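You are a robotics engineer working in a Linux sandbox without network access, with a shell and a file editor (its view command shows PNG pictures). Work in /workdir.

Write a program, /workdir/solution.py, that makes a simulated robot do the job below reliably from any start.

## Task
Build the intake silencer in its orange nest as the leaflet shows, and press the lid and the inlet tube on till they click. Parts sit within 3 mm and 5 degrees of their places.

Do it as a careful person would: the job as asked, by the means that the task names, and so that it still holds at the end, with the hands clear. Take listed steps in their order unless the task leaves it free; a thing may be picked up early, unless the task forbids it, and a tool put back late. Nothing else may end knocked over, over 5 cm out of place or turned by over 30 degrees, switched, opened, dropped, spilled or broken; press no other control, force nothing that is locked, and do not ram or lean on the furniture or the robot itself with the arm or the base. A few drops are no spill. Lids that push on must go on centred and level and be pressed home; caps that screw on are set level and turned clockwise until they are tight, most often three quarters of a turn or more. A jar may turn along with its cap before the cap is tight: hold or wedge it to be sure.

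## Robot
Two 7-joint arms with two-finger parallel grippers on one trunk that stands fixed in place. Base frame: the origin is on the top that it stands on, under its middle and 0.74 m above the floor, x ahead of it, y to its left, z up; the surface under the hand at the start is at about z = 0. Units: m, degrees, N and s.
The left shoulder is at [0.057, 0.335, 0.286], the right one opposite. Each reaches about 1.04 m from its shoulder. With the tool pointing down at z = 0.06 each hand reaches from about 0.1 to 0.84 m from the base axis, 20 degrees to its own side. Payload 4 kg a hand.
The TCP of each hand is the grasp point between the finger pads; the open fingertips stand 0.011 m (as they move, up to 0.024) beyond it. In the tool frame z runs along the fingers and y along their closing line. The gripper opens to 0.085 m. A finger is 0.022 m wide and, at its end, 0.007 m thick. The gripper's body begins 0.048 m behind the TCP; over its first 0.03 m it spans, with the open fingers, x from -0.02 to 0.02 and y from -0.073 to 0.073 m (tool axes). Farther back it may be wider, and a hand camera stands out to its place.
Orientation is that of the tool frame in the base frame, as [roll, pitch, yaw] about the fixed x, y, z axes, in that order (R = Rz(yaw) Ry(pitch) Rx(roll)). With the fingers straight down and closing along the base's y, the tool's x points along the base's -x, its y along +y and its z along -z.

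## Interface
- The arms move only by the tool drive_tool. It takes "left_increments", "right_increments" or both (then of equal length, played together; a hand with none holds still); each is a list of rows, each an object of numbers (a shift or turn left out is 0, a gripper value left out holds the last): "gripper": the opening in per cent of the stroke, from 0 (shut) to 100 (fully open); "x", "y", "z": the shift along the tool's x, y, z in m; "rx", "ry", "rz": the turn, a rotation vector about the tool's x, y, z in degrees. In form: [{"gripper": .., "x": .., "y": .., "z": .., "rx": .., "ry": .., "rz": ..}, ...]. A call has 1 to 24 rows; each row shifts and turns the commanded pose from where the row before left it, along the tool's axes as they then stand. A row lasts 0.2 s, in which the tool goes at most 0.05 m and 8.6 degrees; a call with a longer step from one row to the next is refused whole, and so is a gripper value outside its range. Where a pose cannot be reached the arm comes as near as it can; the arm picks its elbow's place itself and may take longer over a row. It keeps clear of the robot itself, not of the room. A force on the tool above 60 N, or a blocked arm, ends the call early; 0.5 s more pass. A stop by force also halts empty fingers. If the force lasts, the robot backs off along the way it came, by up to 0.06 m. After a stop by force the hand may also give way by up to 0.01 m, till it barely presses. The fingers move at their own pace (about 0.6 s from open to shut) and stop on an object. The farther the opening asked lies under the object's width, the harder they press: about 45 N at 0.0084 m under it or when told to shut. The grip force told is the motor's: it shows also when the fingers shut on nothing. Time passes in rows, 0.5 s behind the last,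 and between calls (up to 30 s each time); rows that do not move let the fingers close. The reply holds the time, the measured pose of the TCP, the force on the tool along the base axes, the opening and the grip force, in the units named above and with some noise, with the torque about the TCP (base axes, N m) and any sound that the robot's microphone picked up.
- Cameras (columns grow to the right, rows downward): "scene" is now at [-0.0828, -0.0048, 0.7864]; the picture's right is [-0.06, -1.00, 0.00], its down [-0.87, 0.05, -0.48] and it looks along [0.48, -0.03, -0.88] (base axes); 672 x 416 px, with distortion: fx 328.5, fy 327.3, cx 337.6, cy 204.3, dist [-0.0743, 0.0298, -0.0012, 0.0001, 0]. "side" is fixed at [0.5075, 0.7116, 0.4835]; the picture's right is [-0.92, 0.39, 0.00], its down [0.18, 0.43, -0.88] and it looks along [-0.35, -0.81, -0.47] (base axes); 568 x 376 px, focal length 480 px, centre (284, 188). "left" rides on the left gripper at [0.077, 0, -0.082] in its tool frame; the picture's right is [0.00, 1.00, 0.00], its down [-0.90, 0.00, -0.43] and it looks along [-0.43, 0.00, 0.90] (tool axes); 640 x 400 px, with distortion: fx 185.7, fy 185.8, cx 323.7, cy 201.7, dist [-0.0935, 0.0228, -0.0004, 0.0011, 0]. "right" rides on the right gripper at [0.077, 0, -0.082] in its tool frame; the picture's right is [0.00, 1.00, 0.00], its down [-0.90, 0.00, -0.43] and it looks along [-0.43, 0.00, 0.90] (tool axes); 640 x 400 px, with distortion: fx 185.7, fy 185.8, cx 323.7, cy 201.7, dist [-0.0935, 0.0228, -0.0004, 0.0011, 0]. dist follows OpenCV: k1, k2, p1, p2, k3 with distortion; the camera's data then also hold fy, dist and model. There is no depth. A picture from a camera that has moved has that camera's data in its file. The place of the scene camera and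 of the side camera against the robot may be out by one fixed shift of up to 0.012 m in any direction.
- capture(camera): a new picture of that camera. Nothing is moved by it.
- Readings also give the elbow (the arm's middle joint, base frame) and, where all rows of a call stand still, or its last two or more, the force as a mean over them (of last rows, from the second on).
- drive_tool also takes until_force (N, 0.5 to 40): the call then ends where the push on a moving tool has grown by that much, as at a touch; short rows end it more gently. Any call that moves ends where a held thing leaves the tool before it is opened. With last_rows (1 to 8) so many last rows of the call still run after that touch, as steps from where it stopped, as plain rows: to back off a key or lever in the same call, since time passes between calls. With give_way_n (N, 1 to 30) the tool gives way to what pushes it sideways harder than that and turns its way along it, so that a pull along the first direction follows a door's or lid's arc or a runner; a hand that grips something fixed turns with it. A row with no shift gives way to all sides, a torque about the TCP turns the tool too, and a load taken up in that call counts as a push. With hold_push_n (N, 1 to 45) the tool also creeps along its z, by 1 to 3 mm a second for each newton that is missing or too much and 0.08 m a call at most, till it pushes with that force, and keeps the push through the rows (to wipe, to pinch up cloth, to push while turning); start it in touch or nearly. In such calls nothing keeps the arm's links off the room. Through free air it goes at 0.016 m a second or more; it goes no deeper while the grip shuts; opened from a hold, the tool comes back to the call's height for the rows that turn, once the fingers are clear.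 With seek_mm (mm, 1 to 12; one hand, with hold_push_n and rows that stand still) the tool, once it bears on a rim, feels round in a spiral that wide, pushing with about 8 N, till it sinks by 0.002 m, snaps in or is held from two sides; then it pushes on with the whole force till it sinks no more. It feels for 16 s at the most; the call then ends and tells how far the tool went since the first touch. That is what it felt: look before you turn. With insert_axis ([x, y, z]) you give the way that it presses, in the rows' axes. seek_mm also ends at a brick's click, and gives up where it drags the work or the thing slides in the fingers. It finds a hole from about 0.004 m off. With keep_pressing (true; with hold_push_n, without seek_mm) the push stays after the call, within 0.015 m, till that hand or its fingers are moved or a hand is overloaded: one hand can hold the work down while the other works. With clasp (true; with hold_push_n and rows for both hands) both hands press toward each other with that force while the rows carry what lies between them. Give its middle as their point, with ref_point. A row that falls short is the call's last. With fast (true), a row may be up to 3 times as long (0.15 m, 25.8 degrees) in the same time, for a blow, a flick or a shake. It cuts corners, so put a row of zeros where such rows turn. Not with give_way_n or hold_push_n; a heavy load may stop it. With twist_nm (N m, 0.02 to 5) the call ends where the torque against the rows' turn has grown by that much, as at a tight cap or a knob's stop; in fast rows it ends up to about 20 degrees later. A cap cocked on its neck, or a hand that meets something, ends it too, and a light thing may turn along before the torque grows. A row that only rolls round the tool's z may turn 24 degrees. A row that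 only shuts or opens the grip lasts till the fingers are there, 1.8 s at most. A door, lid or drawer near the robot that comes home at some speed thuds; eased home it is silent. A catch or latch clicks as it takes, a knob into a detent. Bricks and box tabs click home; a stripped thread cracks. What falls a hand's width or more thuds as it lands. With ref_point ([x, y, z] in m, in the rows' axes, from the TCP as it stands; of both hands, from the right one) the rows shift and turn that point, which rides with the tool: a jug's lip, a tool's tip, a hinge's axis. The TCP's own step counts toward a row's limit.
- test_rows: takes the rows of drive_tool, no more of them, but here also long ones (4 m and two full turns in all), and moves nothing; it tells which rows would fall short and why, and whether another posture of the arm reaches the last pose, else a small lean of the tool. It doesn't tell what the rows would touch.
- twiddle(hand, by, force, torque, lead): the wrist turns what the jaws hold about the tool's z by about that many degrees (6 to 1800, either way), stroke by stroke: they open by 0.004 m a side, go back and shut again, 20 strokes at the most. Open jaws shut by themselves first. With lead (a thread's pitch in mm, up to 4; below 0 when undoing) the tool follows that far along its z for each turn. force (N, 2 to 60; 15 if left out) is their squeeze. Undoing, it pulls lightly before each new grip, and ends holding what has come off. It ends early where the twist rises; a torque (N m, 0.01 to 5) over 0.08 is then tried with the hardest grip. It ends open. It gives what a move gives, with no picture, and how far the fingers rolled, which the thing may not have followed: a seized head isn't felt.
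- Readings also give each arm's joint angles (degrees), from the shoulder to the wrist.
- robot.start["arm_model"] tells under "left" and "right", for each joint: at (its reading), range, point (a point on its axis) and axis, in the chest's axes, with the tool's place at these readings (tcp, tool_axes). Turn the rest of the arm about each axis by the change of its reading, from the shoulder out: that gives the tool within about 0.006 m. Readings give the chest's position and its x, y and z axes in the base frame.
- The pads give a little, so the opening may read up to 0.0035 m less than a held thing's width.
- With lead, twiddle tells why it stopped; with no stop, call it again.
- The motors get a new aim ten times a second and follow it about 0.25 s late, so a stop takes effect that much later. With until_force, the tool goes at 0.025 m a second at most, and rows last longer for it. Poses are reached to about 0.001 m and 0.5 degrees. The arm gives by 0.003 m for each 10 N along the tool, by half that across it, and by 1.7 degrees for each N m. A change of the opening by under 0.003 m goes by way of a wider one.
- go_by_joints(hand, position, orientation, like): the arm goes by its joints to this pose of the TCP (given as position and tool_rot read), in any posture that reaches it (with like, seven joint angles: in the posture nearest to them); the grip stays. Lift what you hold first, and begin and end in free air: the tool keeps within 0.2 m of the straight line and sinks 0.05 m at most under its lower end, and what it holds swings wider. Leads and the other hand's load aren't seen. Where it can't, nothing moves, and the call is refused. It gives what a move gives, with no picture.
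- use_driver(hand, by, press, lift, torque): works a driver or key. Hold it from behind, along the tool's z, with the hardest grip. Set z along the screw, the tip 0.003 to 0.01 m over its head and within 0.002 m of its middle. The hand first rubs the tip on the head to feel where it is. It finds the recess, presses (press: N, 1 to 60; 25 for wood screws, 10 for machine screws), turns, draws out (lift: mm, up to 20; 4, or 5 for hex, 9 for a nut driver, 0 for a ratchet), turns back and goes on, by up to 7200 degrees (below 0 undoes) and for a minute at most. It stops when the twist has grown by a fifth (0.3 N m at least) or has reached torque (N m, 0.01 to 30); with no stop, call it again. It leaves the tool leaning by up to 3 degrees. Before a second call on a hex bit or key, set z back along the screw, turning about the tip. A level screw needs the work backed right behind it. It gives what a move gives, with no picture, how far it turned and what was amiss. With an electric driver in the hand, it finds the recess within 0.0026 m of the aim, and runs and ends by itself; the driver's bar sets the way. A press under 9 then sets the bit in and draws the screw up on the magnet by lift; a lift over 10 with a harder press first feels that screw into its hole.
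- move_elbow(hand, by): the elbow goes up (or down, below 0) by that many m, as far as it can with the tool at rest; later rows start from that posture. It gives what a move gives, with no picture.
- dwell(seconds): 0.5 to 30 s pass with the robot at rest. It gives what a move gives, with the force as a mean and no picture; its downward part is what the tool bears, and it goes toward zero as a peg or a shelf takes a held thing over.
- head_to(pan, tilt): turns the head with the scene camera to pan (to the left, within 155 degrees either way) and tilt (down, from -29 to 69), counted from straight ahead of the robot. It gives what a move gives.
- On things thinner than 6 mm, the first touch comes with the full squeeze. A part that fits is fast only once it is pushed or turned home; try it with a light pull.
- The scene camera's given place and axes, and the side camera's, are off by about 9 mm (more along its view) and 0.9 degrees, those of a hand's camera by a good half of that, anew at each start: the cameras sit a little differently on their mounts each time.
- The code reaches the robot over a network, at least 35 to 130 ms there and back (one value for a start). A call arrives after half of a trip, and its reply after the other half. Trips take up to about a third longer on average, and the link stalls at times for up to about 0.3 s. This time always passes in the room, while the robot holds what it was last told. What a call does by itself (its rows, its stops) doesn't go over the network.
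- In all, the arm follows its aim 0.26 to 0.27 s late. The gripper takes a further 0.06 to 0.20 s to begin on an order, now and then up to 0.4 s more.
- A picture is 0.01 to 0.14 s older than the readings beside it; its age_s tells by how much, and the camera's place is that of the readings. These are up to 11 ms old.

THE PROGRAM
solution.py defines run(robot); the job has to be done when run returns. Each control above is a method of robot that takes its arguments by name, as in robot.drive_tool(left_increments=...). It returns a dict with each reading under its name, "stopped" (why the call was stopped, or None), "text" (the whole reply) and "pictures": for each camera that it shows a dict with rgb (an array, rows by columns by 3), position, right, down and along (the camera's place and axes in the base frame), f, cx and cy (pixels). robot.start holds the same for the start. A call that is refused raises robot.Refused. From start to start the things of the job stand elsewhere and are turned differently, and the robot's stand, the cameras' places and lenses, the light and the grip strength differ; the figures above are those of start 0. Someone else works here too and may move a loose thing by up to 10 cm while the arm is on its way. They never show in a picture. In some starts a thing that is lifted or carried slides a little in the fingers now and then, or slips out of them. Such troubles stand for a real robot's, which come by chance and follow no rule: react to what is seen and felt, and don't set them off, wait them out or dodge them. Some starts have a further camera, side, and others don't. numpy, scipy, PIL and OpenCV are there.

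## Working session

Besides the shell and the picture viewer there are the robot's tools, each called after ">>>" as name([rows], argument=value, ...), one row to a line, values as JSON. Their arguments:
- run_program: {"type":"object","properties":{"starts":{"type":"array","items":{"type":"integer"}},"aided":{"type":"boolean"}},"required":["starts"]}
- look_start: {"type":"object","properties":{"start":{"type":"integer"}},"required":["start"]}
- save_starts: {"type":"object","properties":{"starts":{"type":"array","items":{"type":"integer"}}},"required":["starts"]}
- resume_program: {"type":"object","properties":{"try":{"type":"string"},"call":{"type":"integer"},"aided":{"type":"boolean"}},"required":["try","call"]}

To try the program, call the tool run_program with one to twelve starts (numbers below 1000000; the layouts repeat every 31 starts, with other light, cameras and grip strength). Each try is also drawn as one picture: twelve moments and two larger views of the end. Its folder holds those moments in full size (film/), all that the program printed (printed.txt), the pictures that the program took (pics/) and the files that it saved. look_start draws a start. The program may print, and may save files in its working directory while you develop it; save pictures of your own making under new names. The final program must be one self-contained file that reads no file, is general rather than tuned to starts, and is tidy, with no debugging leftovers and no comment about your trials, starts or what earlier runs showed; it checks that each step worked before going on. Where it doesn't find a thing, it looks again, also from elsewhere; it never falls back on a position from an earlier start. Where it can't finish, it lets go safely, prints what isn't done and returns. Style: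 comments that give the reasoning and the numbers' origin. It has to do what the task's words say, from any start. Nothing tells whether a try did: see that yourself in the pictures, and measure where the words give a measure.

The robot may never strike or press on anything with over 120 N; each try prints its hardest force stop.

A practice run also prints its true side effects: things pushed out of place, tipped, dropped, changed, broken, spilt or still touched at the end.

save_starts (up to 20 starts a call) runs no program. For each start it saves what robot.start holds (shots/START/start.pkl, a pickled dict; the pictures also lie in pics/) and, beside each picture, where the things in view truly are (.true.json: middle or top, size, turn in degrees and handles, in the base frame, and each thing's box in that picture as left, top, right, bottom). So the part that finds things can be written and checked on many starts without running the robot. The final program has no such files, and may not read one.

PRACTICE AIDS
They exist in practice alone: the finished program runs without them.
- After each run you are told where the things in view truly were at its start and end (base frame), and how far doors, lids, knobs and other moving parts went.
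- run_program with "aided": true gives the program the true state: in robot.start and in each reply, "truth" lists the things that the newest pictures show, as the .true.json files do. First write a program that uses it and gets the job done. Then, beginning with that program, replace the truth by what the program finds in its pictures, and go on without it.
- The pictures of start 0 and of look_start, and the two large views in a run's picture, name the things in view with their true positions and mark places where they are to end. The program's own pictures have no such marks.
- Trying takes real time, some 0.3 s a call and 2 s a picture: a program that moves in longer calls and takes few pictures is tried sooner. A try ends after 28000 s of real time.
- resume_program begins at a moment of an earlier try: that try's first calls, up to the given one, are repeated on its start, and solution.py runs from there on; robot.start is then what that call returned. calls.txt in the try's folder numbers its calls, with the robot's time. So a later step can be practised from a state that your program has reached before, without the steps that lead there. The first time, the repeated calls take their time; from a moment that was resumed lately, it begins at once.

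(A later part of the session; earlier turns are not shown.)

```bash
cd /workdir; ls; ls src dev; wc -l src/*; cat dev/build.sh; cat dev/hooks.py
```

```text
dev
pics
runs
shots
solution.py
src
start0
dev:
base.py
bench.pkl
bench2_0.pkl
bench2_1.pkl
build.sh
cal0.py
cal1.py
cal5.pkl
cases
cases.py
col.py
corehooks.py
data.py
drophooks.py
ed.py
geo.py
hooks.py
kin.py
lib.py
mock.py
prof.py
ringfit.py
rz.py
sheet.py
src_v1
src_v2
src_v3
t_bench.py
t_close.py
t_grip.py
t_head.py
t_hov.py
t_odd.py
t_score.py
testhooks.py
truthhooks.py

src:
a_geometry.py
b_view.py
c_bench.py
d_parts.py
e_world.py
f_arm.py
g_job.py
  124 src/a_geometry.py
  145 src/b_view.py
  159 src/c_bench.py
  181 src/d_parts.py
  257 src/e_world.py
  291 src/f_arm.py
  601 src/g_job.py
 1758 total
#!/bin/bash
cd /workdir; cat src/[a-y]_*.py > solution.py
[ "$1" = final ] || cat dev/hooks.py >> solution.py
python3 -m py_compile solution.py && wc -l solution.py; rm -rf __pycache__


# ================================================================== development hooks (not in the final file)
import pickle as _pickle, time as _time, traceback as _traceback, sys as _sys
_SHORT = {'silencer bowl': 'bowl', 'slotted core': 'core', 'pleated element': 'element', 'silencer lid': 'lid', 'inlet tube': 'tube', 'leaflet': 'leaflet', 'white peg board': 'peg', 'blue elements bin': 'bin'}
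_truth, _log, _cases, _pics, _J = {}, [], [], {}, [None]
def _r(v, k=1e3, n=1): return np.round(np.asarray(v, float) * k, n).tolist()
class _Rec:
    def __init__(s, robot):
        s._robot = robot; s.start = robot.start; s.Refused = robot.Refused; s.n = 0; s._keep('start', {}, robot.start)
    def _keep(s, name, args, r):
        for k, p in (r.get('pictures') or {}).items():
            if name == 'capture' or k == 'scene': _pics[len(_log)] = p
        _log.append((name, args, {k: v for k, v in r.items() if k != 'pictures'}))
        for t in r.get('truth') or []: _truth[_SHORT.get(t['name'], t['name'])] = t
    def __getattr__(s, name):
        def f(**k):
            r = getattr(s._robot, name)(**k); s.n += 1; s._keep(name, k, r)
            extra = [l for l in r['text'].split('\n') if l.startswith('heard')]
            if name == 'drive_tool':
                h = 'left' if 'left_increments' in k else 'right'; opt = {a: b for a, b in k.items() if not a.endswith(('increments', 'axis'))}
                if extra or r['stopped'] or 'hold_push_n' in opt or norm(np.array(r[h + '_force'])) > 4:
                    j = _J[0]; x = ''
                    if j.load:
                        old = j.reading; j.reading = r; x = f'excess {j.excess() / MM:.1f}'; j.reading = old
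                    why = (r['stopped'] or ''); why = 'touch' if 'as much as was asked' in why else why.split(':', 1)[-1].split(';')[0][:90]
                    print(f'   #{s.n} t{r["time"]}', *opt.items(), _r(r[h + '_position']), x, 'F', r[h + '_force'], 'gap', _r(r[h + '_finger_gap']), why, *extra)
            if name == 'test_rows' and 'fall short' in r['text']: print(f'   #{s.n} test:', r['text'][:100].replace('\n', ' '))
            return r
        return f
def _err(part, st):
    t = _truth.get(part.name)
    tilt = angle_between(st.axis, UP) / DEG
    return f"{part.name} at {_r(part.middle(st), n=0)} tilt {tilt:.0f}" + (f" err {_r(part.middle(st) - t['centre'])} t{t['tilt']}" if t else '')
def _wrap(cls, name, after=None, before=None):
    old = getattr(cls, name)
    @functools.wraps(old)
    def f(s, *a, **k):
        if before: before(s, *a, **k)
        r = old(s, *a, **k)
        if after: after(s, r, *a, **k)
        return r
    setattr(cls, name, f)
def _n(): return f'#{len(_log) - 1}'
_wrap(Job, '__init__', lambda s, r, *a: _J.__setitem__(0, s))
_wrap(View, '__init__', lambda s, r, d: setattr(s, 'index', next(i for i, p in _pics.items() if p is d)))
def _snap(kind, views, **k):
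    b = _J[0].bench
    _cases.append(dict(kind=kind, n=len(_log) - 1, views=[dict(index=v.index, position=v.position, axes=v.axes, usable=np.packbits(v.usable > 0.5)) for v in views],
        nest=tuple(b.nest), leaflet=tuple(b.leaflet), mat=b.mat, board=b.board and tuple(b.board), seated=[p.name for p in b.seated],
        states={p.name: tuple(s) for p, s in b.states.items()}, truth=dict(_truth), **k))
def _finds(s, r, views, centre, reach, wanted=None):
    print(_n(), 'identify', wanted and wanted.name, _r(centre, n=0), '|', '; '.join(f'{_err(p, f.state)} s{f.score:.2f}' for p, f in r.items() if f.score > 0.4 or p is wanted))
_wrap(Bench, 'identify', _finds, lambda s, views, centre, reach, wanted=None: _snap('close', views, centre=centre, reach=reach, wanted=wanted and wanted.name))
_wrap(Bench, 'glimpse', lambda s, r, v, w: print(_n(), 'head', '; '.join(f'{_err(p, f.state)} s{f.score:.2f}' for p, f in apart(r).items())), lambda s, v, w: _snap('head', [v], wanted=w and w.name))
_wrap(Job, 'calibrate', lambda s, r, a: print(_n(), 'calibrated', s.arm.name, _r(s.arm.mount[:3]), _r(s.arm.mount[3:], 1 / DEG, 2), 'nest', _r(s.arm.nest.origin[:2], n=2), _r(s.arm.nest.yaw, 1 / DEG), 'board', s.bench.board and _r(s.bench.board.origin[:2])))
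_wrap(Job, 'sort_ends', lambda s, r, st, v: print(_n(), 'ends', 'kept' if r.axis @ st.axis > 0 else 'FLIPPED'))
_plan = Job.plan
def _p(s, arm, part, st, errands):
    plan = _plan(s, arm, part, st, errands)
    if plan and _sys._getframe(1).f_code.co_name == 'pick': print(_n(), 'PICK', s.arm.name, _err(part, st), 'yaw/lean', _r(plan.route.path[-1, 3:], 1 / DEG, 0), ['seat', 'REST', 'POUR'][plan.errand], _r(plan.spare))
    return plan
Job.plan = _p
def _guard(s, *a):
    if _time.process_time() > 900: raise Stuck('CPU GUARD')
_wrap(Job, 'inspect', before=_guard)
_check = Job.check_grip
def _grip(s):
    part, g, w = s.load; h = s.arm; st = s.held_state(); _check(s); t = _truth.get(part.name); v = _lastview[0]
    _snap('grip', [v], part=part.name, state=tuple(st), tcp=h.position, axes_=h.axes, gap=h.gap, where='insert'); _cases[-1]['axes'] = h.axes
    print(_n(), 'grip', part.name, 'gap', _r(h.gap), 'slide', _r((s.load.grip.foot - g.foot) @ g.axis), *(('true', _r(t['centre'] - part.middle(st)), t['tilt']) if t else ()))
Job.check_grip = _grip
_lastview = [None]
_wrap(Arm, 'picture', lambda s, r: _lastview.__setitem__(0, r))
_measure = Bench.measure
def _m(b, part, views, state, free=SLIDING):
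    f = _measure(b, part, views, state, free); who = _sys._getframe(1).f_code.co_name
    if who == 'pick':
        _snap('hover', views, part=part.name, state=tuple(state)); print(_n(), 'hover', f's{f.score:.2f}', _r(part.middle(f.state) - part.middle(state)))
    if who == 'confirm':
        if free is FREE: _snap('confirm', views, part=part.name, state=tuple(state))
        print(_n(), 'confirm', 'free' if free is FREE else 'flat', _err(part, f.state), 'off home', _r(part.middle(f.state) - part.middle(b.home(part))), f's{f.score:.2f}')
    return f
Bench.measure = _m
_build = Job.build
def _b(s):
    try: _build(s)
    except (Stuck, Upset): raise
    except Exception: print('CRASH', _traceback.format_exc()); raise
Job.build = _b
_run = run
def run(robot):
    t = _time.process_time(); rec = _Rec(robot)
    try: _run(rec)
    except Exception: print(_traceback.format_exc())
    print('END calls', rec.n, 'pictures', sum(l[0] == 'capture' for l in _log), 'cpu', round(_time.process_time() - t), 'sim', [l[2].get('time') for l in _log if l[2].get('time')][-1:])
    with open('log.pkl', 'wb') as f: _pickle.dump(_log, f)
    with open('cases.pkl', 'wb') as f: _pickle.dump((_cases, _pics), f)
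    print(' ' * 2100 + '.')
```

```bash
cd /workdir; cat src/a_geometry.py src/b_view.py
```

```text
"""Builds the intake silencer in its nest: bowl, core, element, lid, inlet tube.

The head camera finds the nest, the leaflet and the wall. Each hand camera is calibrated on the
nest and then measures the parts, which are all bodies of revolution. Every move is first played
through on a model of the arm and the bench. Each part goes round one loop (look, grip, carry,
feel into place, look) until a picture shows it seated, so a part that was moved, slid or fell is
simply found again. Lengths are in metres and angles in radians unless a name says otherwise.
"""
import copy
import functools
import itertools
from collections import namedtuple

import cv2
import numpy as np
from scipy.optimize import least_squares
from scipy.spatial.transform import Rotation

MM = 1e-3
DEG = np.pi / 180
UP = np.array([0.0, 0.0, 1.0])
HANDS = ('left', 'right')


class Stuck(Exception):
    """The job cannot go on."""


class Upset(Exception):
    """A step went wrong in a way that a fresh look and another attempt may mend."""


# ------------------------------------------------------------------------------------ geometry

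def norm(v):
    return np.linalg.norm(v, axis=-1)


def unit(v):
    return v / np.maximum(norm(v), 1e-12)[..., None]


def heading(angle):
    return np.stack([np.cos(angle), np.sin(angle), np.zeros_like(angle)], -1)


def spin(angle):
    """Matrix of a turn about the vertical."""
    return Rotation.from_rotvec(UP * angle).as_matrix()


def wrap(angle):
    return (angle + np.pi) % (2 * np.pi) - np.pi


def angle_between(a, b):
    return np.arccos(np.clip((unit(a) * unit(b)).sum(-1), -1, 1))


def ramp(value, low, high):
    return np.clip((value - low) / (high - low), 0, 1)


def grid(*axes):
    """Every combination of the given values, one to a row."""
    return np.stack(np.meshgrid(*axes, indexing='ij'), -1).reshape(-1, len(axes)).astype(float)


def axes_along(axis):
    """Some right-handed axes whose third is the given one."""
    side = unit(np.cross(axis, UP if abs(axis[2]) < 0.7 else [1, 0, 0]))
    return np.c_[side, np.cross(axis, side), axis]


def tool_axes(pose):
    """Tool axes (as columns) of poses [x, y, z, yaw, lean].

    The fingers always close along a level line, so five numbers are enough. At yaw 0 the camera
    is on the robot's side of the hand; a positive lean tips the hand so that the camera is on top.
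    """
    out, lean = heading(pose[..., 3]), pose[..., 4, None]
    x = -out * np.cos(lean) + UP * np.sin(lean)
    z = -out * np.sin(lean) - UP * np.cos(lean)
    return np.stack([x, np.cross(z, x), z], -1)


class Block:
    """A convex solid, given by outward normals and a point on each face."""

    def __init__(self, normals, points, margin=0.0):
        self.normals = np.float32(normals)
        self.offsets = np.float32((self.normals * points).sum(1) + margin)[:, None]

    def distance(self, columns):
        return (self.normals @ columns - self.offsets).max(0)


def box(origin, yaw, low, high, margin=0.0):
    axes = spin(yaw).T
    corners = origin + np.array([low] * 3 + [high] * 3) @ axes
    return Block(np.r_[-axes, axes], corners, margin)


class Cylinder:
    """A rod from foot to top, or a sleeve if it has a bore."""

    def __init__(self, foot, top, radius, bore=-1.0, margin=0.0):
        along = np.subtract(top, foot)
        self.foot, self.axes = np.float32(foot)[:, None], np.float32(axes_along(unit(along)).T)
        self.length, self.radius, self.bore, self.margin = map(float, (norm(along), radius, bore, margin))

    def distance(self, columns):
        x, y, along = self.axes @ (columns - self.foot)
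        across = np.sqrt(x * x + y * y)
        side, end = np.maximum(across - self.radius, self.bore - across), np.maximum(-along, along - self.length)
        return np.where((side > 0) & (end > 0), np.sqrt(side * side + end * end), np.maximum(side, end)) - self.margin


def clearance(solids, points):
    """Distance from each point to the nearest of the solids; negative inside one."""
    columns = np.ascontiguousarray(points.reshape(-1, 3).T, np.float32)
    return functools.reduce(np.minimum, (solid.distance(columns) for solid in solids)).reshape(points.shape[:-1])


# ------------------------------------------------------------------------------------ pictures

GREEN, ORANGE, AMBER, WARM, BLUE, WHITE, GREY, GLOSSY, DARK, BLACK, SLOTTED = range(11)
MAT_COLOUR = np.float32([0.71, 1.0, 0.85])  # red, green and blue of the mat against white paper
PEDESTAL = 20  # added to pixel values, it makes that ratio the same at any exposure


class View:
    """One picture with its camera, its colours sorted into the materials of the job."""

    def __init__(self, data):
        self.focal = np.array([data['f'], data.get('fy', data['f'])])
        self.centre = np.array([data['cx'], data['cy']])
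        self.lens = np.array(data.get('dist', np.zeros(5)), float)
        self.position = np.array(data['position'], float)
        self.axes = Rotation.from_matrix(np.c_[data['right'], data['down'], data['along']]).as_matrix()
        self.usable = np.ones(data['rgb'].shape[:2], np.float32)

        # The mat fills much of any picture, so it is the reference for exposure and colour cast.
        rgb = cv2.GaussianBlur(data['rgb'].astype(np.float32), (0, 0), 0.5)
        mat = (rgb[..., 1] > 1.2 * rgb[..., 0]) & (rgb[..., 1] > 1.05 * rgb[..., 2])
        reference = np.median(rgb[mat] if mat.mean() > 0.02 else rgb.reshape(-1, 3), axis=0)
        level = reference[1] + 1
        balance = (level + PEDESTAL) * MAT_COLOUR / (reference + PEDESTAL)
        rgb = np.maximum((rgb + PEDESTAL) * balance - PEDESTAL, 0) / level
        self.tone = np.sqrt(rgb + 0.05)
        light = rgb.mean(-1)
        red = (rgb[..., 0] - rgb[..., 1]) / (light + 0.15)
        blue = (rgb[..., 2] - rgb[..., 1]) / (light + 0.15)
        grey = ramp(red, -0.2, -0.1) * ramp(red, 0.3, 0.15) * ramp(blue, 0.4, 0.2) * ramp(blue, -0.4, -0.25)
        orange = ramp(red, 0.15, 0.35) * ramp(blue + red, -0.1, 0.1) * ramp(light, 0.3, 0.5)
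        amber = ramp(red, -0.05, 0.1) * ramp(blue + red, 0.1, -0.1) * ramp(blue, -0.15, -0.3)
        patch = np.ones((5, 5))  # wider than a slot of the core, and as wide as the rib between two
        self.materials = np.stack([
            ramp(red, -0.08, -0.18) * ramp(blue, 0.05, -0.03) * ramp(light, 0.25, 0.4),
            orange,
            amber,
            ramp(red - blue, 0.1, 0.35),  # brass and filter paper take on the colour of what is round them
            ramp(blue, 0.15, 0.4) * ramp(red, -0.1, -0.25),
            grey * ramp(light, 0.8, 1.15),
            grey * ramp(light, 0.12, 0.22),
            np.maximum(grey, ramp(light, 0.7, 0.55)) * ramp(light, 0.12, 0.22),  # grey, or mirroring the mat
            np.maximum(grey * ramp(light, 1.15, 0.8), ramp(rgb.max(-1), 0.5, 0.3)),
            ramp(light, 0.3, 0.15),
            cv2.dilate(ramp(1 - light / (cv2.morphologyEx(light, cv2.MORPH_CLOSE, patch) + 1e-6), 0.05, 0.2), patch),
        ]).astype(np.float32)

        # The direction of the edge at each pixel, as cosine and sine of twice its normal's angle. Slopes
        # under 0.02 a pixel fade out: those are grain and soft shadows.
        dx, dy = (cv2.Sobel(self.tone, -1, *order, scale=1 / 8) for order in ((1, 0), (0, 1)))
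        xx, yy, xy = (cv2.GaussianBlur((a * b).sum(-1), (0, 0), 0.6) for a, b in ((dx, dx), (dy, dy), (dx, dy)))
        self.edges = np.stack([xx - yy, 2 * xy], -1) / (xx + yy + 0.02 ** 2)[..., None]

    def remounted(self, mount):
        """The same picture with the camera shifted and turned by mount, in its own axes."""
        view = copy.copy(self)
        view.position = self.position + self.axes @ mount[:3]
        view.axes = self.axes @ Rotation.from_rotvec(mount[3:]).as_matrix()
        return view

    def project(self, points):
        local = (points - self.position) @ self.axes
        depth = np.maximum(local[..., 2], 1e-3)
        x, y = local[..., 0] / depth, local[..., 1] / depth
        k1, k2, p1, p2, k3 = self.lens
        r2 = np.minimum(x * x + y * y, 6.0)  # beyond the picture's corners the lens model folds back
        radial = 1 + r2 * (k1 + r2 * (k2 + r2 * k3))
        bent = np.stack([x * (radial + 2 * p1 * y + 2 * p2 * x) + p2 * r2,
                         y * (radial + 2 * p1 * y + 2 * p2 * x) + p1 * r2], -1)
        return np.clip(bent * self.focal + self.centre, -2000, 2000)

    def project_lines(self, points, tangents):
        """Pixels of points on some lines, and the lines' normals in the picture."""
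        pixels = self.project(points)
        return pixels, unit(self.project(points + 0.1 * MM * tangents) - pixels)[:, ::-1] * [1, -1]

    def edge_along(self, pixels, normals):
        """1 where a clear edge has this normal, -1 where one runs across, about 0 elsewhere."""
        x, y = normals.T
        return (sample(self.edges, pixels) * np.c_[x * x - y * y, 2 * x * y]).sum(-1)

    def plan_view(self, image, corner, size, step):
        """An image of this view laid on the level plane through corner; rows run along x."""
        cells = grid(np.arange(size), np.arange(size), [0]).reshape(size, size, 3)
        return sample(image, self.project(corner + step * cells))


def sample(image, pixels, method=cv2.INTER_LINEAR):
    """Interpolated values of an image at pixels of any array shape; zero outside the picture."""
    flat = pixels.reshape(-1, 2).astype(np.float32)
    padded = np.pad(flat, ((0, 256 - len(flat) % 256), (0, 0))).reshape(-1, 256, 2)
    values = cv2.remap(image, padded, None, method).reshape(-1, *image.shape[2:])
    return values[:len(flat)].reshape(pixels.shape[:-1] + image.shape[2:])


def find_edges(view, points, tangents, reach):
    """The colour edge nearest to each model point: its pixel, its normal and whether it was found."""
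    pixels, normals = view.project_lines(points, tangents)
    along = normals[:, ::-1] * [-1, 1]
    steps = np.arange(-reach - 0.75, reach + 0.8, 0.25)
    line = pixels[:, None] + steps[:, None] * normals[:, None]
    tones = np.mean([sample(view.tone, line + side * along[:, None], cv2.INTER_CUBIC) for side in (-0.7, 0, 0.7)], 0)
    strength, steps = norm(tones[:, 4:] - tones[:, :-4]), steps[2:-2]
    before, here, after = strength[:, :-2], strength[:, 1:-1], strength[:, 2:]
    peaks = here * (here >= before) * (here > after) * np.exp(-0.5 * (steps[1:-1] / reach) ** 2)
    best = np.arange(len(points)), peaks.argmax(1)
    vertex = 0.5 * (after - before)[best] / np.maximum((2 * here - before - after)[best], 1e-6)
    shift = steps[1:-1][best[1]] + 0.25 * np.clip(vertex, -0.5, 0.5)
    edges = pixels + shift[:, None] * normals
    clear = (peaks[best] > 0.035) & (view.edge_along(edges, normals) > 0.2)  # 0.035: about twice the grain
    return edges, normals, clear & (sample(view.usable, pixels) > 0.99)


def fit_edges(guess, spread, place, outline, reaches):
    """Adjusts some numbers until a model's edges lie on the edges in the pictures.

    place(x) gives the views and the model's origin and axes; outline(view, origin, axes) gives the
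    points and tangents, in the model's axes, that a view should show. spread is how far each number
    may be off. Returns the numbers and the share of the outline that has an edge within 0.7 pixel.
    """
    x = np.array(guess, float)
    for reach in reaches:
        views, origin, axes = place(x)
        marks, total = [], 0
        for view in views:
            points, tangents = outline(view, origin, axes)
            world = origin + points @ axes.T
            pixels, normals, found = find_edges(view, world, tangents @ axes.T, reach)
            marks.append((points[found], pixels[found], normals[found]))
            total += (sample(view.usable, view.project(world)) > 0.99).sum()

        def misses(trial):
            views, origin, axes = place(trial)
            return np.concatenate([((view.project(origin + points @ axes.T) - pixels) * normals).sum(1)
                                   for view, (points, pixels, normals) in zip(views, marks)])

        miss = misses(x)
        slopes = np.stack([(misses(x + 1e-3 * step) - miss) / 1e-3 for step in np.diag(spread)], 1)
        for _ in range(4):
            weighted = slopes.T / (1 + (4 * miss / reach) ** 2)  # Cauchy weights drop foreign edges
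            x = x - spread * np.linalg.solve(weighted @ slopes + np.eye(len(x)), weighted @ miss + (x - guess) / spread)
            miss = misses(x)
    return x, (np.abs(miss) < 0.7).sum() / max(total, 20)
```

```bash
cd /workdir; cat src/c_bench.py src/d_parts.py
```

```text
# ----------------------------------------------------------------------------------- the bench

# The nest, measured from the middle of its ring with x toward the wall and the label in front.
PLATE_LOW, PLATE_HIGH = np.array([-58, -60, 0]) * MM, np.array([50, 60, 10]) * MM
PLATE_TOP = PLATE_HIGH[2]
RING_BORE, RING_RADIUS, RING_TOP = 28.6 * MM, 37 * MM, 17.5 * MM
SCREWS, SCREW_RADIUS, SCREW_TOP = grid([-48, 40], [-50, 50], [0]) * MM, 5 * MM, 15 * MM
# The peg board is no part of the silencer, but parts may stand on it or close beside it.
BOARD_LOW, BOARD_HIGH = np.array([-60, -30, 0]) * MM, np.array([60, 30, 12]) * MM
BOSS_LOW, BOSS_HIGH = np.array([-42, -12, 0]) * MM, np.array([42, 12, 17]) * MM  # at either end
# The leaflet: an A3 sheet on a wedge, measured from the middle of its lower edge.
LEAFLET_WIDTH, LEAFLET_DEPTH, LEAFLET_TOP, LEAFLET_SLOPE = 0.42, 0.193, 0.265, 60 * DEG

Spot = namedtuple('Spot', 'origin yaw')


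def match_flat(view, centre, reach, height, pattern, yaws):
    """Best place of a flat pattern within reach of centre, and its score (1 is a perfect match).

    pattern(x, y) gives pairs of a material and the weight that it has at these points.
    """
    step, half = 3 * MM, 30
    size = 2 * (int(reach / step) + half) + 1
    corner = np.array([centre[0], centre[1], height]) - step * (size // 2) * np.array([1, 1, 0])
    plan = {material: view.plan_view(view.materials[material] * view.usable, corner, size, step)
            for material in (GREEN, ORANGE, WHITE, DARK)}
    cells = step * grid(np.arange(-half, half + 1), np.arange(-half, half + 1), [0])
    best = (-1.0, None)
    for yaw in yaws:
        x, y, _ = (cells @ spin(yaw)).T.reshape(3, 2 * half + 1, 2 * half + 1)
        score = sum(cv2.matchTemplate(plan[material], weights.astype(np.float32), cv2.TM_CCORR)
                    for material, weights in pattern(x, y))
        row, column = np.unravel_index(score.argmax(), score.shape)
        if score.max() > best[0]:
            best = (score.max(), Spot((corner + step * np.array([row + half, column + half, 0])) * [1, 1, 0], yaw))
    return best[1], best[0]


def outside_rectangle(x, y, low, high):
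    return np.maximum.reduce([low[0] - x, x - high[0], low[1] - y, y - high[1]])


def share(region):
    return region / region.sum()


def nest_pattern(x, y):
    """Orange with a dark ring and a label. The mat all round tells it from the leaflet's pictures."""
    out, radius = outside_rectangle(x, y, PLATE_LOW, PLATE_HIGH), np.hypot(x, y)
    ring = (radius > RING_BORE) & (radius < RING_RADIUS)
    label = (x < -42 * MM) & (x > -54 * MM) & (np.abs(y) < 26 * MM)
    around = share((out > 2 * MM) & (out < 14 * MM))
    return [(ORANGE, 0.5 * share((out < 0) & ~ring & ~label) - 0.2 * share(ring) - 0.1 * share(label) - 0.3 * around),
            (DARK, 0.1 * share(ring)), (GREEN, 0.4 * around - 0.4 * share(out < 0))]


def board_pattern(x, y):
    out = outside_rectangle(x, y, BOARD_LOW, BOARD_HIGH)
    around = share((out > 2 * MM) & (out < 12 * MM))
    return [(WHITE, 0.7 * share(out < 0) - 0.7 * around), (GREEN, 0.3 * around - 0.3 * share(out < 0))]


def rectangle_outline(camera, low, high):
    """The top edges of a slab whose sides are turned away from the camera: these are sharp."""
    points, tangents = [], []
    for axis, corner, sign in ((0, low, -1), (0, high, 1), (1, low, -1), (1, high, 1)):
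        if sign * (camera[axis] - corner[axis]) < 0:
            edge = np.linspace(low + 10 * MM, high - 10 * MM, 20)
            edge[:, axis], edge[:, 2] = corner[axis], high[2]
            points.append(edge)
            tangents.append(np.tile(np.eye(3)[1 - axis], (20, 1)))
    return np.concatenate(points), np.concatenate(tangents)


def nest_outline(view, origin, axes):
    """The plate's rim and the two edges of the ring against the orange."""
    camera = (view.position - origin) @ axes
    out = heading(np.linspace(0, 2 * np.pi, 72, endpoint=False))
    facing = out @ camera
    pieces = [rectangle_outline(camera, PLATE_LOW, PLATE_HIGH)]
    for radius, level in ((RING_RADIUS, RING_TOP), (RING_BORE, PLATE_TOP)):
        far_side = out[facing < radius]
        pieces.append((radius * far_side + level * UP, np.cross(UP, far_side)))
    return tuple(np.concatenate(piece) for piece in zip(*pieces))


def board_outline(view, origin, axes):
    return rectangle_outline((view.position - origin) @ axes, BOARD_LOW, BOARD_HIGH)


def find_leaflet(view, nest):
    """Matches the leaflet's two rows of orange pictures on pale paper, behind the nest."""
    columns = np.array([-0.153, -0.051, 0.051, 0.153])
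    pictures = np.r_[grid(columns, [0.2]), grid(columns[:3], [0.052]), grid([0.12, 0.19], [0.035, 0.1])]
    paper = np.r_[grid(np.linspace(-0.2, 0.2, 11), [0.008, 0.15]), grid([-0.102, 0], [0.052, 0.2]),
                  grid([-0.2], [0.05, 0.1, 0.2, 0.25])]
    mat = grid(np.linspace(-0.2, 0.2, 11), [-0.012])

    def on_sheet(marks):
        across, up = marks.T
        return np.c_[np.where(up > 0, up * np.cos(LEAFLET_SLOPE), up), -across, np.maximum(up, 0) * np.sin(LEAFLET_SLOPE)]

    maps = {material: cv2.GaussianBlur(view.materials[material], (0, 0), 2) for material in (WHITE, GREEN)}
    maps[ORANGE] = cv2.GaussianBlur(view.materials[[ORANGE, AMBER]].max(0), (0, 0), 4)
    origins = nest.origin + grid(np.arange(0.05, 0.4, 0.008), np.arange(-0.45, 0.45, 0.008), [0]) @ spin(nest.yaw).T
    best = (-1.0, None)
    for yaw in nest.yaw + DEG * np.arange(-30, 31, 3):
        score = sum(weight * sample(maps[material], view.project(origins[:, None] + on_sheet(marks) @ spin(yaw).T)).mean(1)
                    for marks, material, weight in ((pictures, ORANGE, 0.5), (paper, WHITE, 0.3), (mat, GREEN, 0.2)))
        if score.max() > best[0]:
            best = (score.max(), Spot(origins[score.argmax()], yaw))
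    return best[1], best[0]


def find_mat(view, nest):
    """Outline of the bench top: the convex hull of the green that reaches up to the nest."""
    step, size = 5 * MM, 400
    corner = nest.origin - step * (size // 2) * np.array([1, 1, 0])
    green = (view.plan_view(view.materials[GREEN], corner, size, step) > 0.5).astype(np.uint8)
    _, labels = cv2.connectedComponents(cv2.morphologyEx(green, cv2.MORPH_OPEN, np.ones((3, 3))))
    near = labels[size // 2 - 60:size // 2 + 60, size // 2 - 60:size // 2 + 60]
    cells = np.argwhere(np.isin(labels, near[near > 0]))
    hull = cv2.convexHull(cells.astype(np.int32))[:, 0]
    return corner + step * np.c_[hull, np.zeros(len(hull))]


def calibrate(views, nest):
    """A hand camera's mounting error and the nest's true place, from several views of the nest.

    The tool's readings are exact, so whatever changes with the hand's turn and height is due to
    the mount. Returns the mount, the nest and the share of the outline that fits.
    """
    def fitted_at(view, rise):
        spot, _ = match_flat(view, nest.origin, 0.06, PLATE_TOP + rise, nest_pattern, nest.yaw + DEG * np.array([-4, 0, 4]))
        return fit_edges([*spot.origin[:2], rise, spot.yaw], np.array([5 * MM, 5 * MM, 8 * MM, 4 * DEG]),
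                         lambda x: ([view], x[:3], spin(x[3])), nest_outline, (4, 3, 2, 2))

    def seen_from(view):
        x, _ = max((fitted_at(view, rise) for rise in np.arange(-24, 25, 8) * MM), key=lambda result: result[1])
        return view.project(x[:3] + corners @ spin(x[3]).T)

    def place(x):
        return [view.remounted(x[:6]) for view in views], np.r_[x[6:8], 0], spin(x[8])

    def misses(x):
        moved, origin, axes = place(x)
        seen = np.array([view.project(origin + corners @ axes.T) for view in moved])
        return np.r_[(seen - marks).ravel(), (x - guess) / spread]

    # Each view is fitted alone first, which needs no calibration and gives the joint fit its start.
    corners = grid([-0.04, 0.04], [-0.04, 0.04], [PLATE_TOP])
    marks = np.array([seen_from(view) for view in views])
    guess = np.r_[np.zeros(6), nest.origin[:2], nest.yaw]
    spread = np.r_[5 * MM, 5 * MM, 12 * MM, np.full(3, DEG), 20 * MM, 20 * MM, 4 * DEG]
    x = least_squares(misses, guess, x_scale=spread, loss='soft_l1').x
    x, fit = fit_edges(x, spread, place, nest_outline, (3, 2, 1.5, 1.5))
    return x[:6], Spot(np.r_[x[6:8], 0], x[8]), fit


# ----------------------------------------------------------------------------------- the parts

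State = namedtuple('State', 'foot axis')  # middle of a part's underside, and the way to its top


class Part:
    """A body of revolution; all sizes are given in mm.

    colour: the material that it is first spotted by.
    profile: its section, from the foot round the outside to the top, as radius, height and the
        material of the face that begins there.
    rings: circles inside the silhouette that show well, as radius and height.
    seat: height of its foot when it is home.
    catch: how far above that it may stop and yet be in, which is less than it would stand on a rim.
    width, grips, over: the diameter to grip, the heights for that (the best first), and how far the
        fingertips reach past that height.
    snaps: whether it has to be pressed past a catch.
    """

    def __init__(self, name, colour, profile, rings, bore, seat, catch, width, grips, over, snaps=False):
        self.name, self.colour, self.snaps = name, colour, snaps
        self.bore, self.seat, self.catch, self.width, self.over = np.multiply([bore, seat, catch, width, over], MM)
        self.grips = np.multiply(grips, MM)
        corners = np.array([corner[:2] for corner in profile]) * MM
        self.radius, self.height = corners.max(0)
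        self.faces = list(zip(corners, np.roll(corners, -1, 0)))
        self.colours = sorted({corner[2] for corner in profile})

        # The section on a 0.1 mm raster, shrunk by 0.3 mm so that grazing rays do not count as hidden.
        self.filled = np.zeros((500, 300), np.uint8)
        cv2.fillPoly(self.filled, [np.round(corners / MM * 10 + [0, 10]).astype(np.int32)], 1)
        self.filled = cv2.erode(self.filled, np.ones((7, 7)))

        def circle(radius, height, spacing):
            out = heading(np.linspace(0, 2 * np.pi, int(8 + 2 * np.pi * radius / spacing), endpoint=False))
            return radius * out + height * UP, out

        spacing = (self.radius + self.height) / 30
        self.rims = [np.concatenate(c) for c in zip(*(circle(*corner, spacing) for corner in corners if corner[0] > 0))]
        self.rings = [np.concatenate(c) for c in zip(*(circle(r * MM, z * MM, spacing) for r, z in rings))]
        skin = []
        for (start, end), corner in zip(self.faces, profile):
            if start[0] or end[0]:
                count, (dr, dz) = int(np.ceil(norm(end - start) / (2.5 * spacing))), end - start
                for radius, height in start + (end - start) * ((np.arange(count) + 0.5) / count)[:, None]:
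                    points, out = circle(radius, height, 2.5 * spacing)
                    skin.append((points, (dz * out - dr * UP) * radius / (count * len(out)), np.full(len(out), corner[2])))
        self.skin, self.areas, self.skin_colours = (np.concatenate(c) for c in zip(*skin))

    def middle(self, state):
        return state.foot + state.axis * self.height / 2

    def flipped(self, state):
        return State(state.foot + state.axis * self.height, -state.axis)

    def corners(self, state):
        return state.foot + self.rims[0] @ axes_along(state.axis).T

    def solid(self, state, margin=0.0):
        return Cylinder(state.foot, state.foot + state.axis * self.height, self.radius, self.bore or -1.0, margin)

    def crosses(self, points, directions):
        """Whether rays from points on the surface pass through the part."""
        along = points[:, None] + np.arange(0.4 * MM, 2 * self.radius + self.height, 1.2 * MM)[:, None] * directions[:, None]
        rows = np.clip(along[..., 2] * 1e4 + 10.5, 0, 499).astype(int)
        columns = np.minimum(np.hypot(along[..., 0], along[..., 1]) * 1e4 + 0.5, 299).astype(int)
        return self.filled[rows, columns].any(1)

    def silhouette(self, camera):
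        """Points and tangents of the outline that a camera sees, all in the part's own axes."""
        points, tangents = [self.rims[0]], [np.cross(UP, self.rims[1])]
        for start, end in self.faces:
            dr, dz = end - start
            if dz > 2 * MM:
                radius, height = np.linspace(start, end, int(dz / (1.5 * MM)) + 2)[1:-1].T
                cosine = (start[0] + dr / dz * (camera[2] - start[1])) / max(np.hypot(*camera[:2]), 1e-9)
                for side in (-1, 1) if abs(cosine) < 1 else ():
                    out = heading(np.arctan2(camera[1], camera[0]) + side * np.arccos(cosine))
                    points.append(radius[:, None] * out + height[:, None] * UP)
                    tangents.append(np.tile(unit(dr * out + dz * UP), (len(radius), 1)))
        points, tangents = np.concatenate(points), np.concatenate(tangents)
        sight = unit(camera - points)
        free = ~self.crosses(points, sight) & ~self.crosses(points, -sight)
        return points[free], tangents[free]

    def outline(self, view, origin, axes, covers):
        camera = (view.position - origin) @ axes
        points, tangents = self.silhouette(camera)
        shown = ~self.crosses(self.rings[0], unit(camera - self.rings[0]))
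        points, tangents = np.r_[points, self.rings[0][shown]], np.r_[tangents, np.cross(UP, self.rings[1][shown])]
        shown = in_sight(view.position, origin + points @ axes.T, covers)
        return points[shown], tangents[shown]

    def rate(self, views, state, shifts, covers):
        """How well colours and edges bear out this state, shifted by each of the shifts: 0 to 1.

        Each material counts the same, however small its faces: the brass ring tells the bowl from the lid.
        """
        axes, middle = axes_along(state.axis), self.middle(state)
        sums = np.zeros((3, 1 + len(self.colours), len(shifts)))  # what fits, what shows, what might show
        for view in views:
            slide = (view.project(middle + shifts) - view.project(middle))[:, None]
            points, tangents = self.outline(view, state.foot, axes, covers)
            pixels, normals = view.project_lines(state.foot + points @ axes.T, tangents @ axes.T)
            samples = [(view.edge_along(pixels + slide, normals), pixels, np.ones(len(pixels)))]

            sight = unit((view.position - state.foot) @ axes - self.skin)
            weights = (self.areas * sight).sum(1)
            shown = weights > 0
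            shown[shown] = ~self.crosses(self.skin[shown], sight[shown])
            shown[shown] = in_sight(view.position, state.foot + self.skin[shown] @ axes.T, covers)
            for colour in self.colours:
                group = shown & (self.skin_colours == colour)
                pixels = view.project(state.foot + self.skin[group] @ axes.T)
                samples.append((sample(view.materials[colour], pixels + slide), pixels, weights[group] / MM ** 2))
            for i, (values, pixels, weights) in enumerate(samples):
                usable = sample(view.usable, pixels + slide) * weights
                sums[:, i] += (values * usable).sum(1), usable.sum(1), np.full(len(shifts), weights.sum())
        fits, shows, might = sums
        shares = np.clip((fits + 0.5) / (np.maximum(shows, 0.35 * might) + 1), 0.02, 1)  # what is hidden counts a half
        return np.sqrt(shares[0] * np.exp(np.log(shares[1:]).mean(0)))

    def refine(self, views, state, covers, free, reaches=(3, 2, 1.5, 1.5)):
        """Fits the part's edges. free holds rows of a shift and a tipping of the axis that it may make."""
        middle, axes = self.middle(state), axes_along(state.axis)

        def place(x):
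            change = x @ free
            turned = Rotation.from_rotvec(change[3:]).as_matrix() @ axes
            return views, middle + change[:3] - turned[:, 2] * self.height / 2, turned

        x, fit = fit_edges(np.zeros(len(free)), np.ones(len(free)), place,
                           lambda view, origin, turned: self.outline(view, origin, turned, covers), reaches)
        _, foot, turned = place(x)
        return State(foot, turned[:, 2]), fit


def in_sight(camera, points, covers):
    """Whether none of the solids near these points hides them."""
    if not covers:
        return np.ones(len(points), bool)
    along = points[:, None] + np.arange(1, 70, 2.5)[:, None] * MM * unit(camera - points)[:, None]
    return clearance(covers, along).min(1) > -0.3 * MM


# In the leaflet's order. The sizes are read off the parts; the seats follow from the stack: the bowl
# on the plate, core and element on its 4 mm floor, the lid on its shoulder, the tube on the collar.
# The fingertips have to end above the nest's ring (bowl) or the bowl's rim (core and element).
BOWL = Part('bowl', BLACK, [(4.8, 0, WARM), (6.5, 0, DARK), (28, 0, DARK), (28, 18, DARK), (25, 18, DARK), (25, 24.5, DARK), (22.4, 24.5, BLACK),
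                     (22.4, 4, DARK), (10.3, 4, DARK), (10.3, 8, DARK), (8.7, 8, DARK), (8.7, 4, DARK), (6.5, 4, WARM), (4.8, 4, DARK)],
            rings=[(6.5, 4), (4.8, 4), (22.4, 24.5), (6.5, 0)], bore=22.4, seat=10, catch=2.5, width=56, grips=(15, 18, 10), over=5)
CORE = Part('core', WHITE, [(0, 0, WHITE), (7, 0, GREY), (8, 1, GREY), (8, 8, SLOTTED), (8, 28, GREY), (8, 33, WHITE),
                            (5, 36, WHITE), (0, 36, WHITE)],
            rings=[(8, 33)], bore=0, seat=14, catch=2.5, width=16, grips=(26, 29, 18), over=6)
ELEMENT = Part('element', AMBER, [(11.3, 0, GREY), (21, 0, GREY), (21, 2, WARM), (21, 29, GREY), (21, 30.5, GREY),
                           (11.3, 30.5, GREY), (11.3, 29, WARM), (11.3, 2, GREY)],
               rings=[(21, 29), (21, 0), (11.3, 30.5), (11.3, 2)], bore=11.3, seat=14, catch=2.5, width=42, grips=(26.5, 30, 16), over=4.5)
LID = Part('lid', DARK, [(26, 0, DARK), (28, 0, DARK), (28, 27.2, GLOSSY), (26.5, 29.2, GLOSSY), (8.5, 29.2, BLACK), (8.5, 36.5, GLOSSY),
                   (5.4, 36.5, BLACK), (5.4, 27, DARK), (26, 27, DARK)],
           rings=[(17, 29.2), (21, 29.2), (5.4, 36.5), (26, 0), (5.4, 27)], bore=0, seat=28, catch=4, width=56, grips=(17, 20), over=7, snaps=True)
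TUBE = Part('tube', BLUE, [(0, 0, BLUE), (4.5, 0, BLUE), (4.5, 10, BLUE), (8, 10, BLUE), (8, 12, BLUE), (6.7, 12, BLUE),
                     (6.7, 46, BLUE), (0, 46, BLUE)],
            rings=[(6.5, 46)], bore=0, seat=55, catch=6, width=13, grips=(28, 32), over=10, snaps=True)
PARTS = (BOWL, CORE, ELEMENT, LID, TUBE)


def chamfer_vote(view, state):
    """About 0.5 if a view square to the core shows its 3 mm chamfer at the top, and -0.5 if at the foot.

    Each of the four corners is searched for a slanting edge 4 mm long, so a small error of place does no harm.
    """
    across, vote = unit(np.cross(state.axis, view.position - CORE.middle(state))), 0.0
    shifts = grid(*[np.arange(-2.5, 2.6, 0.5)] * 2)[:, None]
    for end, side in itertools.product((1, -1), repeat=2):
        slant = unit(end * state.axis - side * across)
        corner = CORE.middle(state) + (16.5 * end * state.axis + 6.5 * side * across) * MM
        pixels, normals = view.project_lines(corner + np.linspace(-2.2, 2.2, 7)[:, None] * MM * slant, slant)
        vote += end * view.edge_along(pixels + shifts, normals).mean(1).max()
    return vote
```

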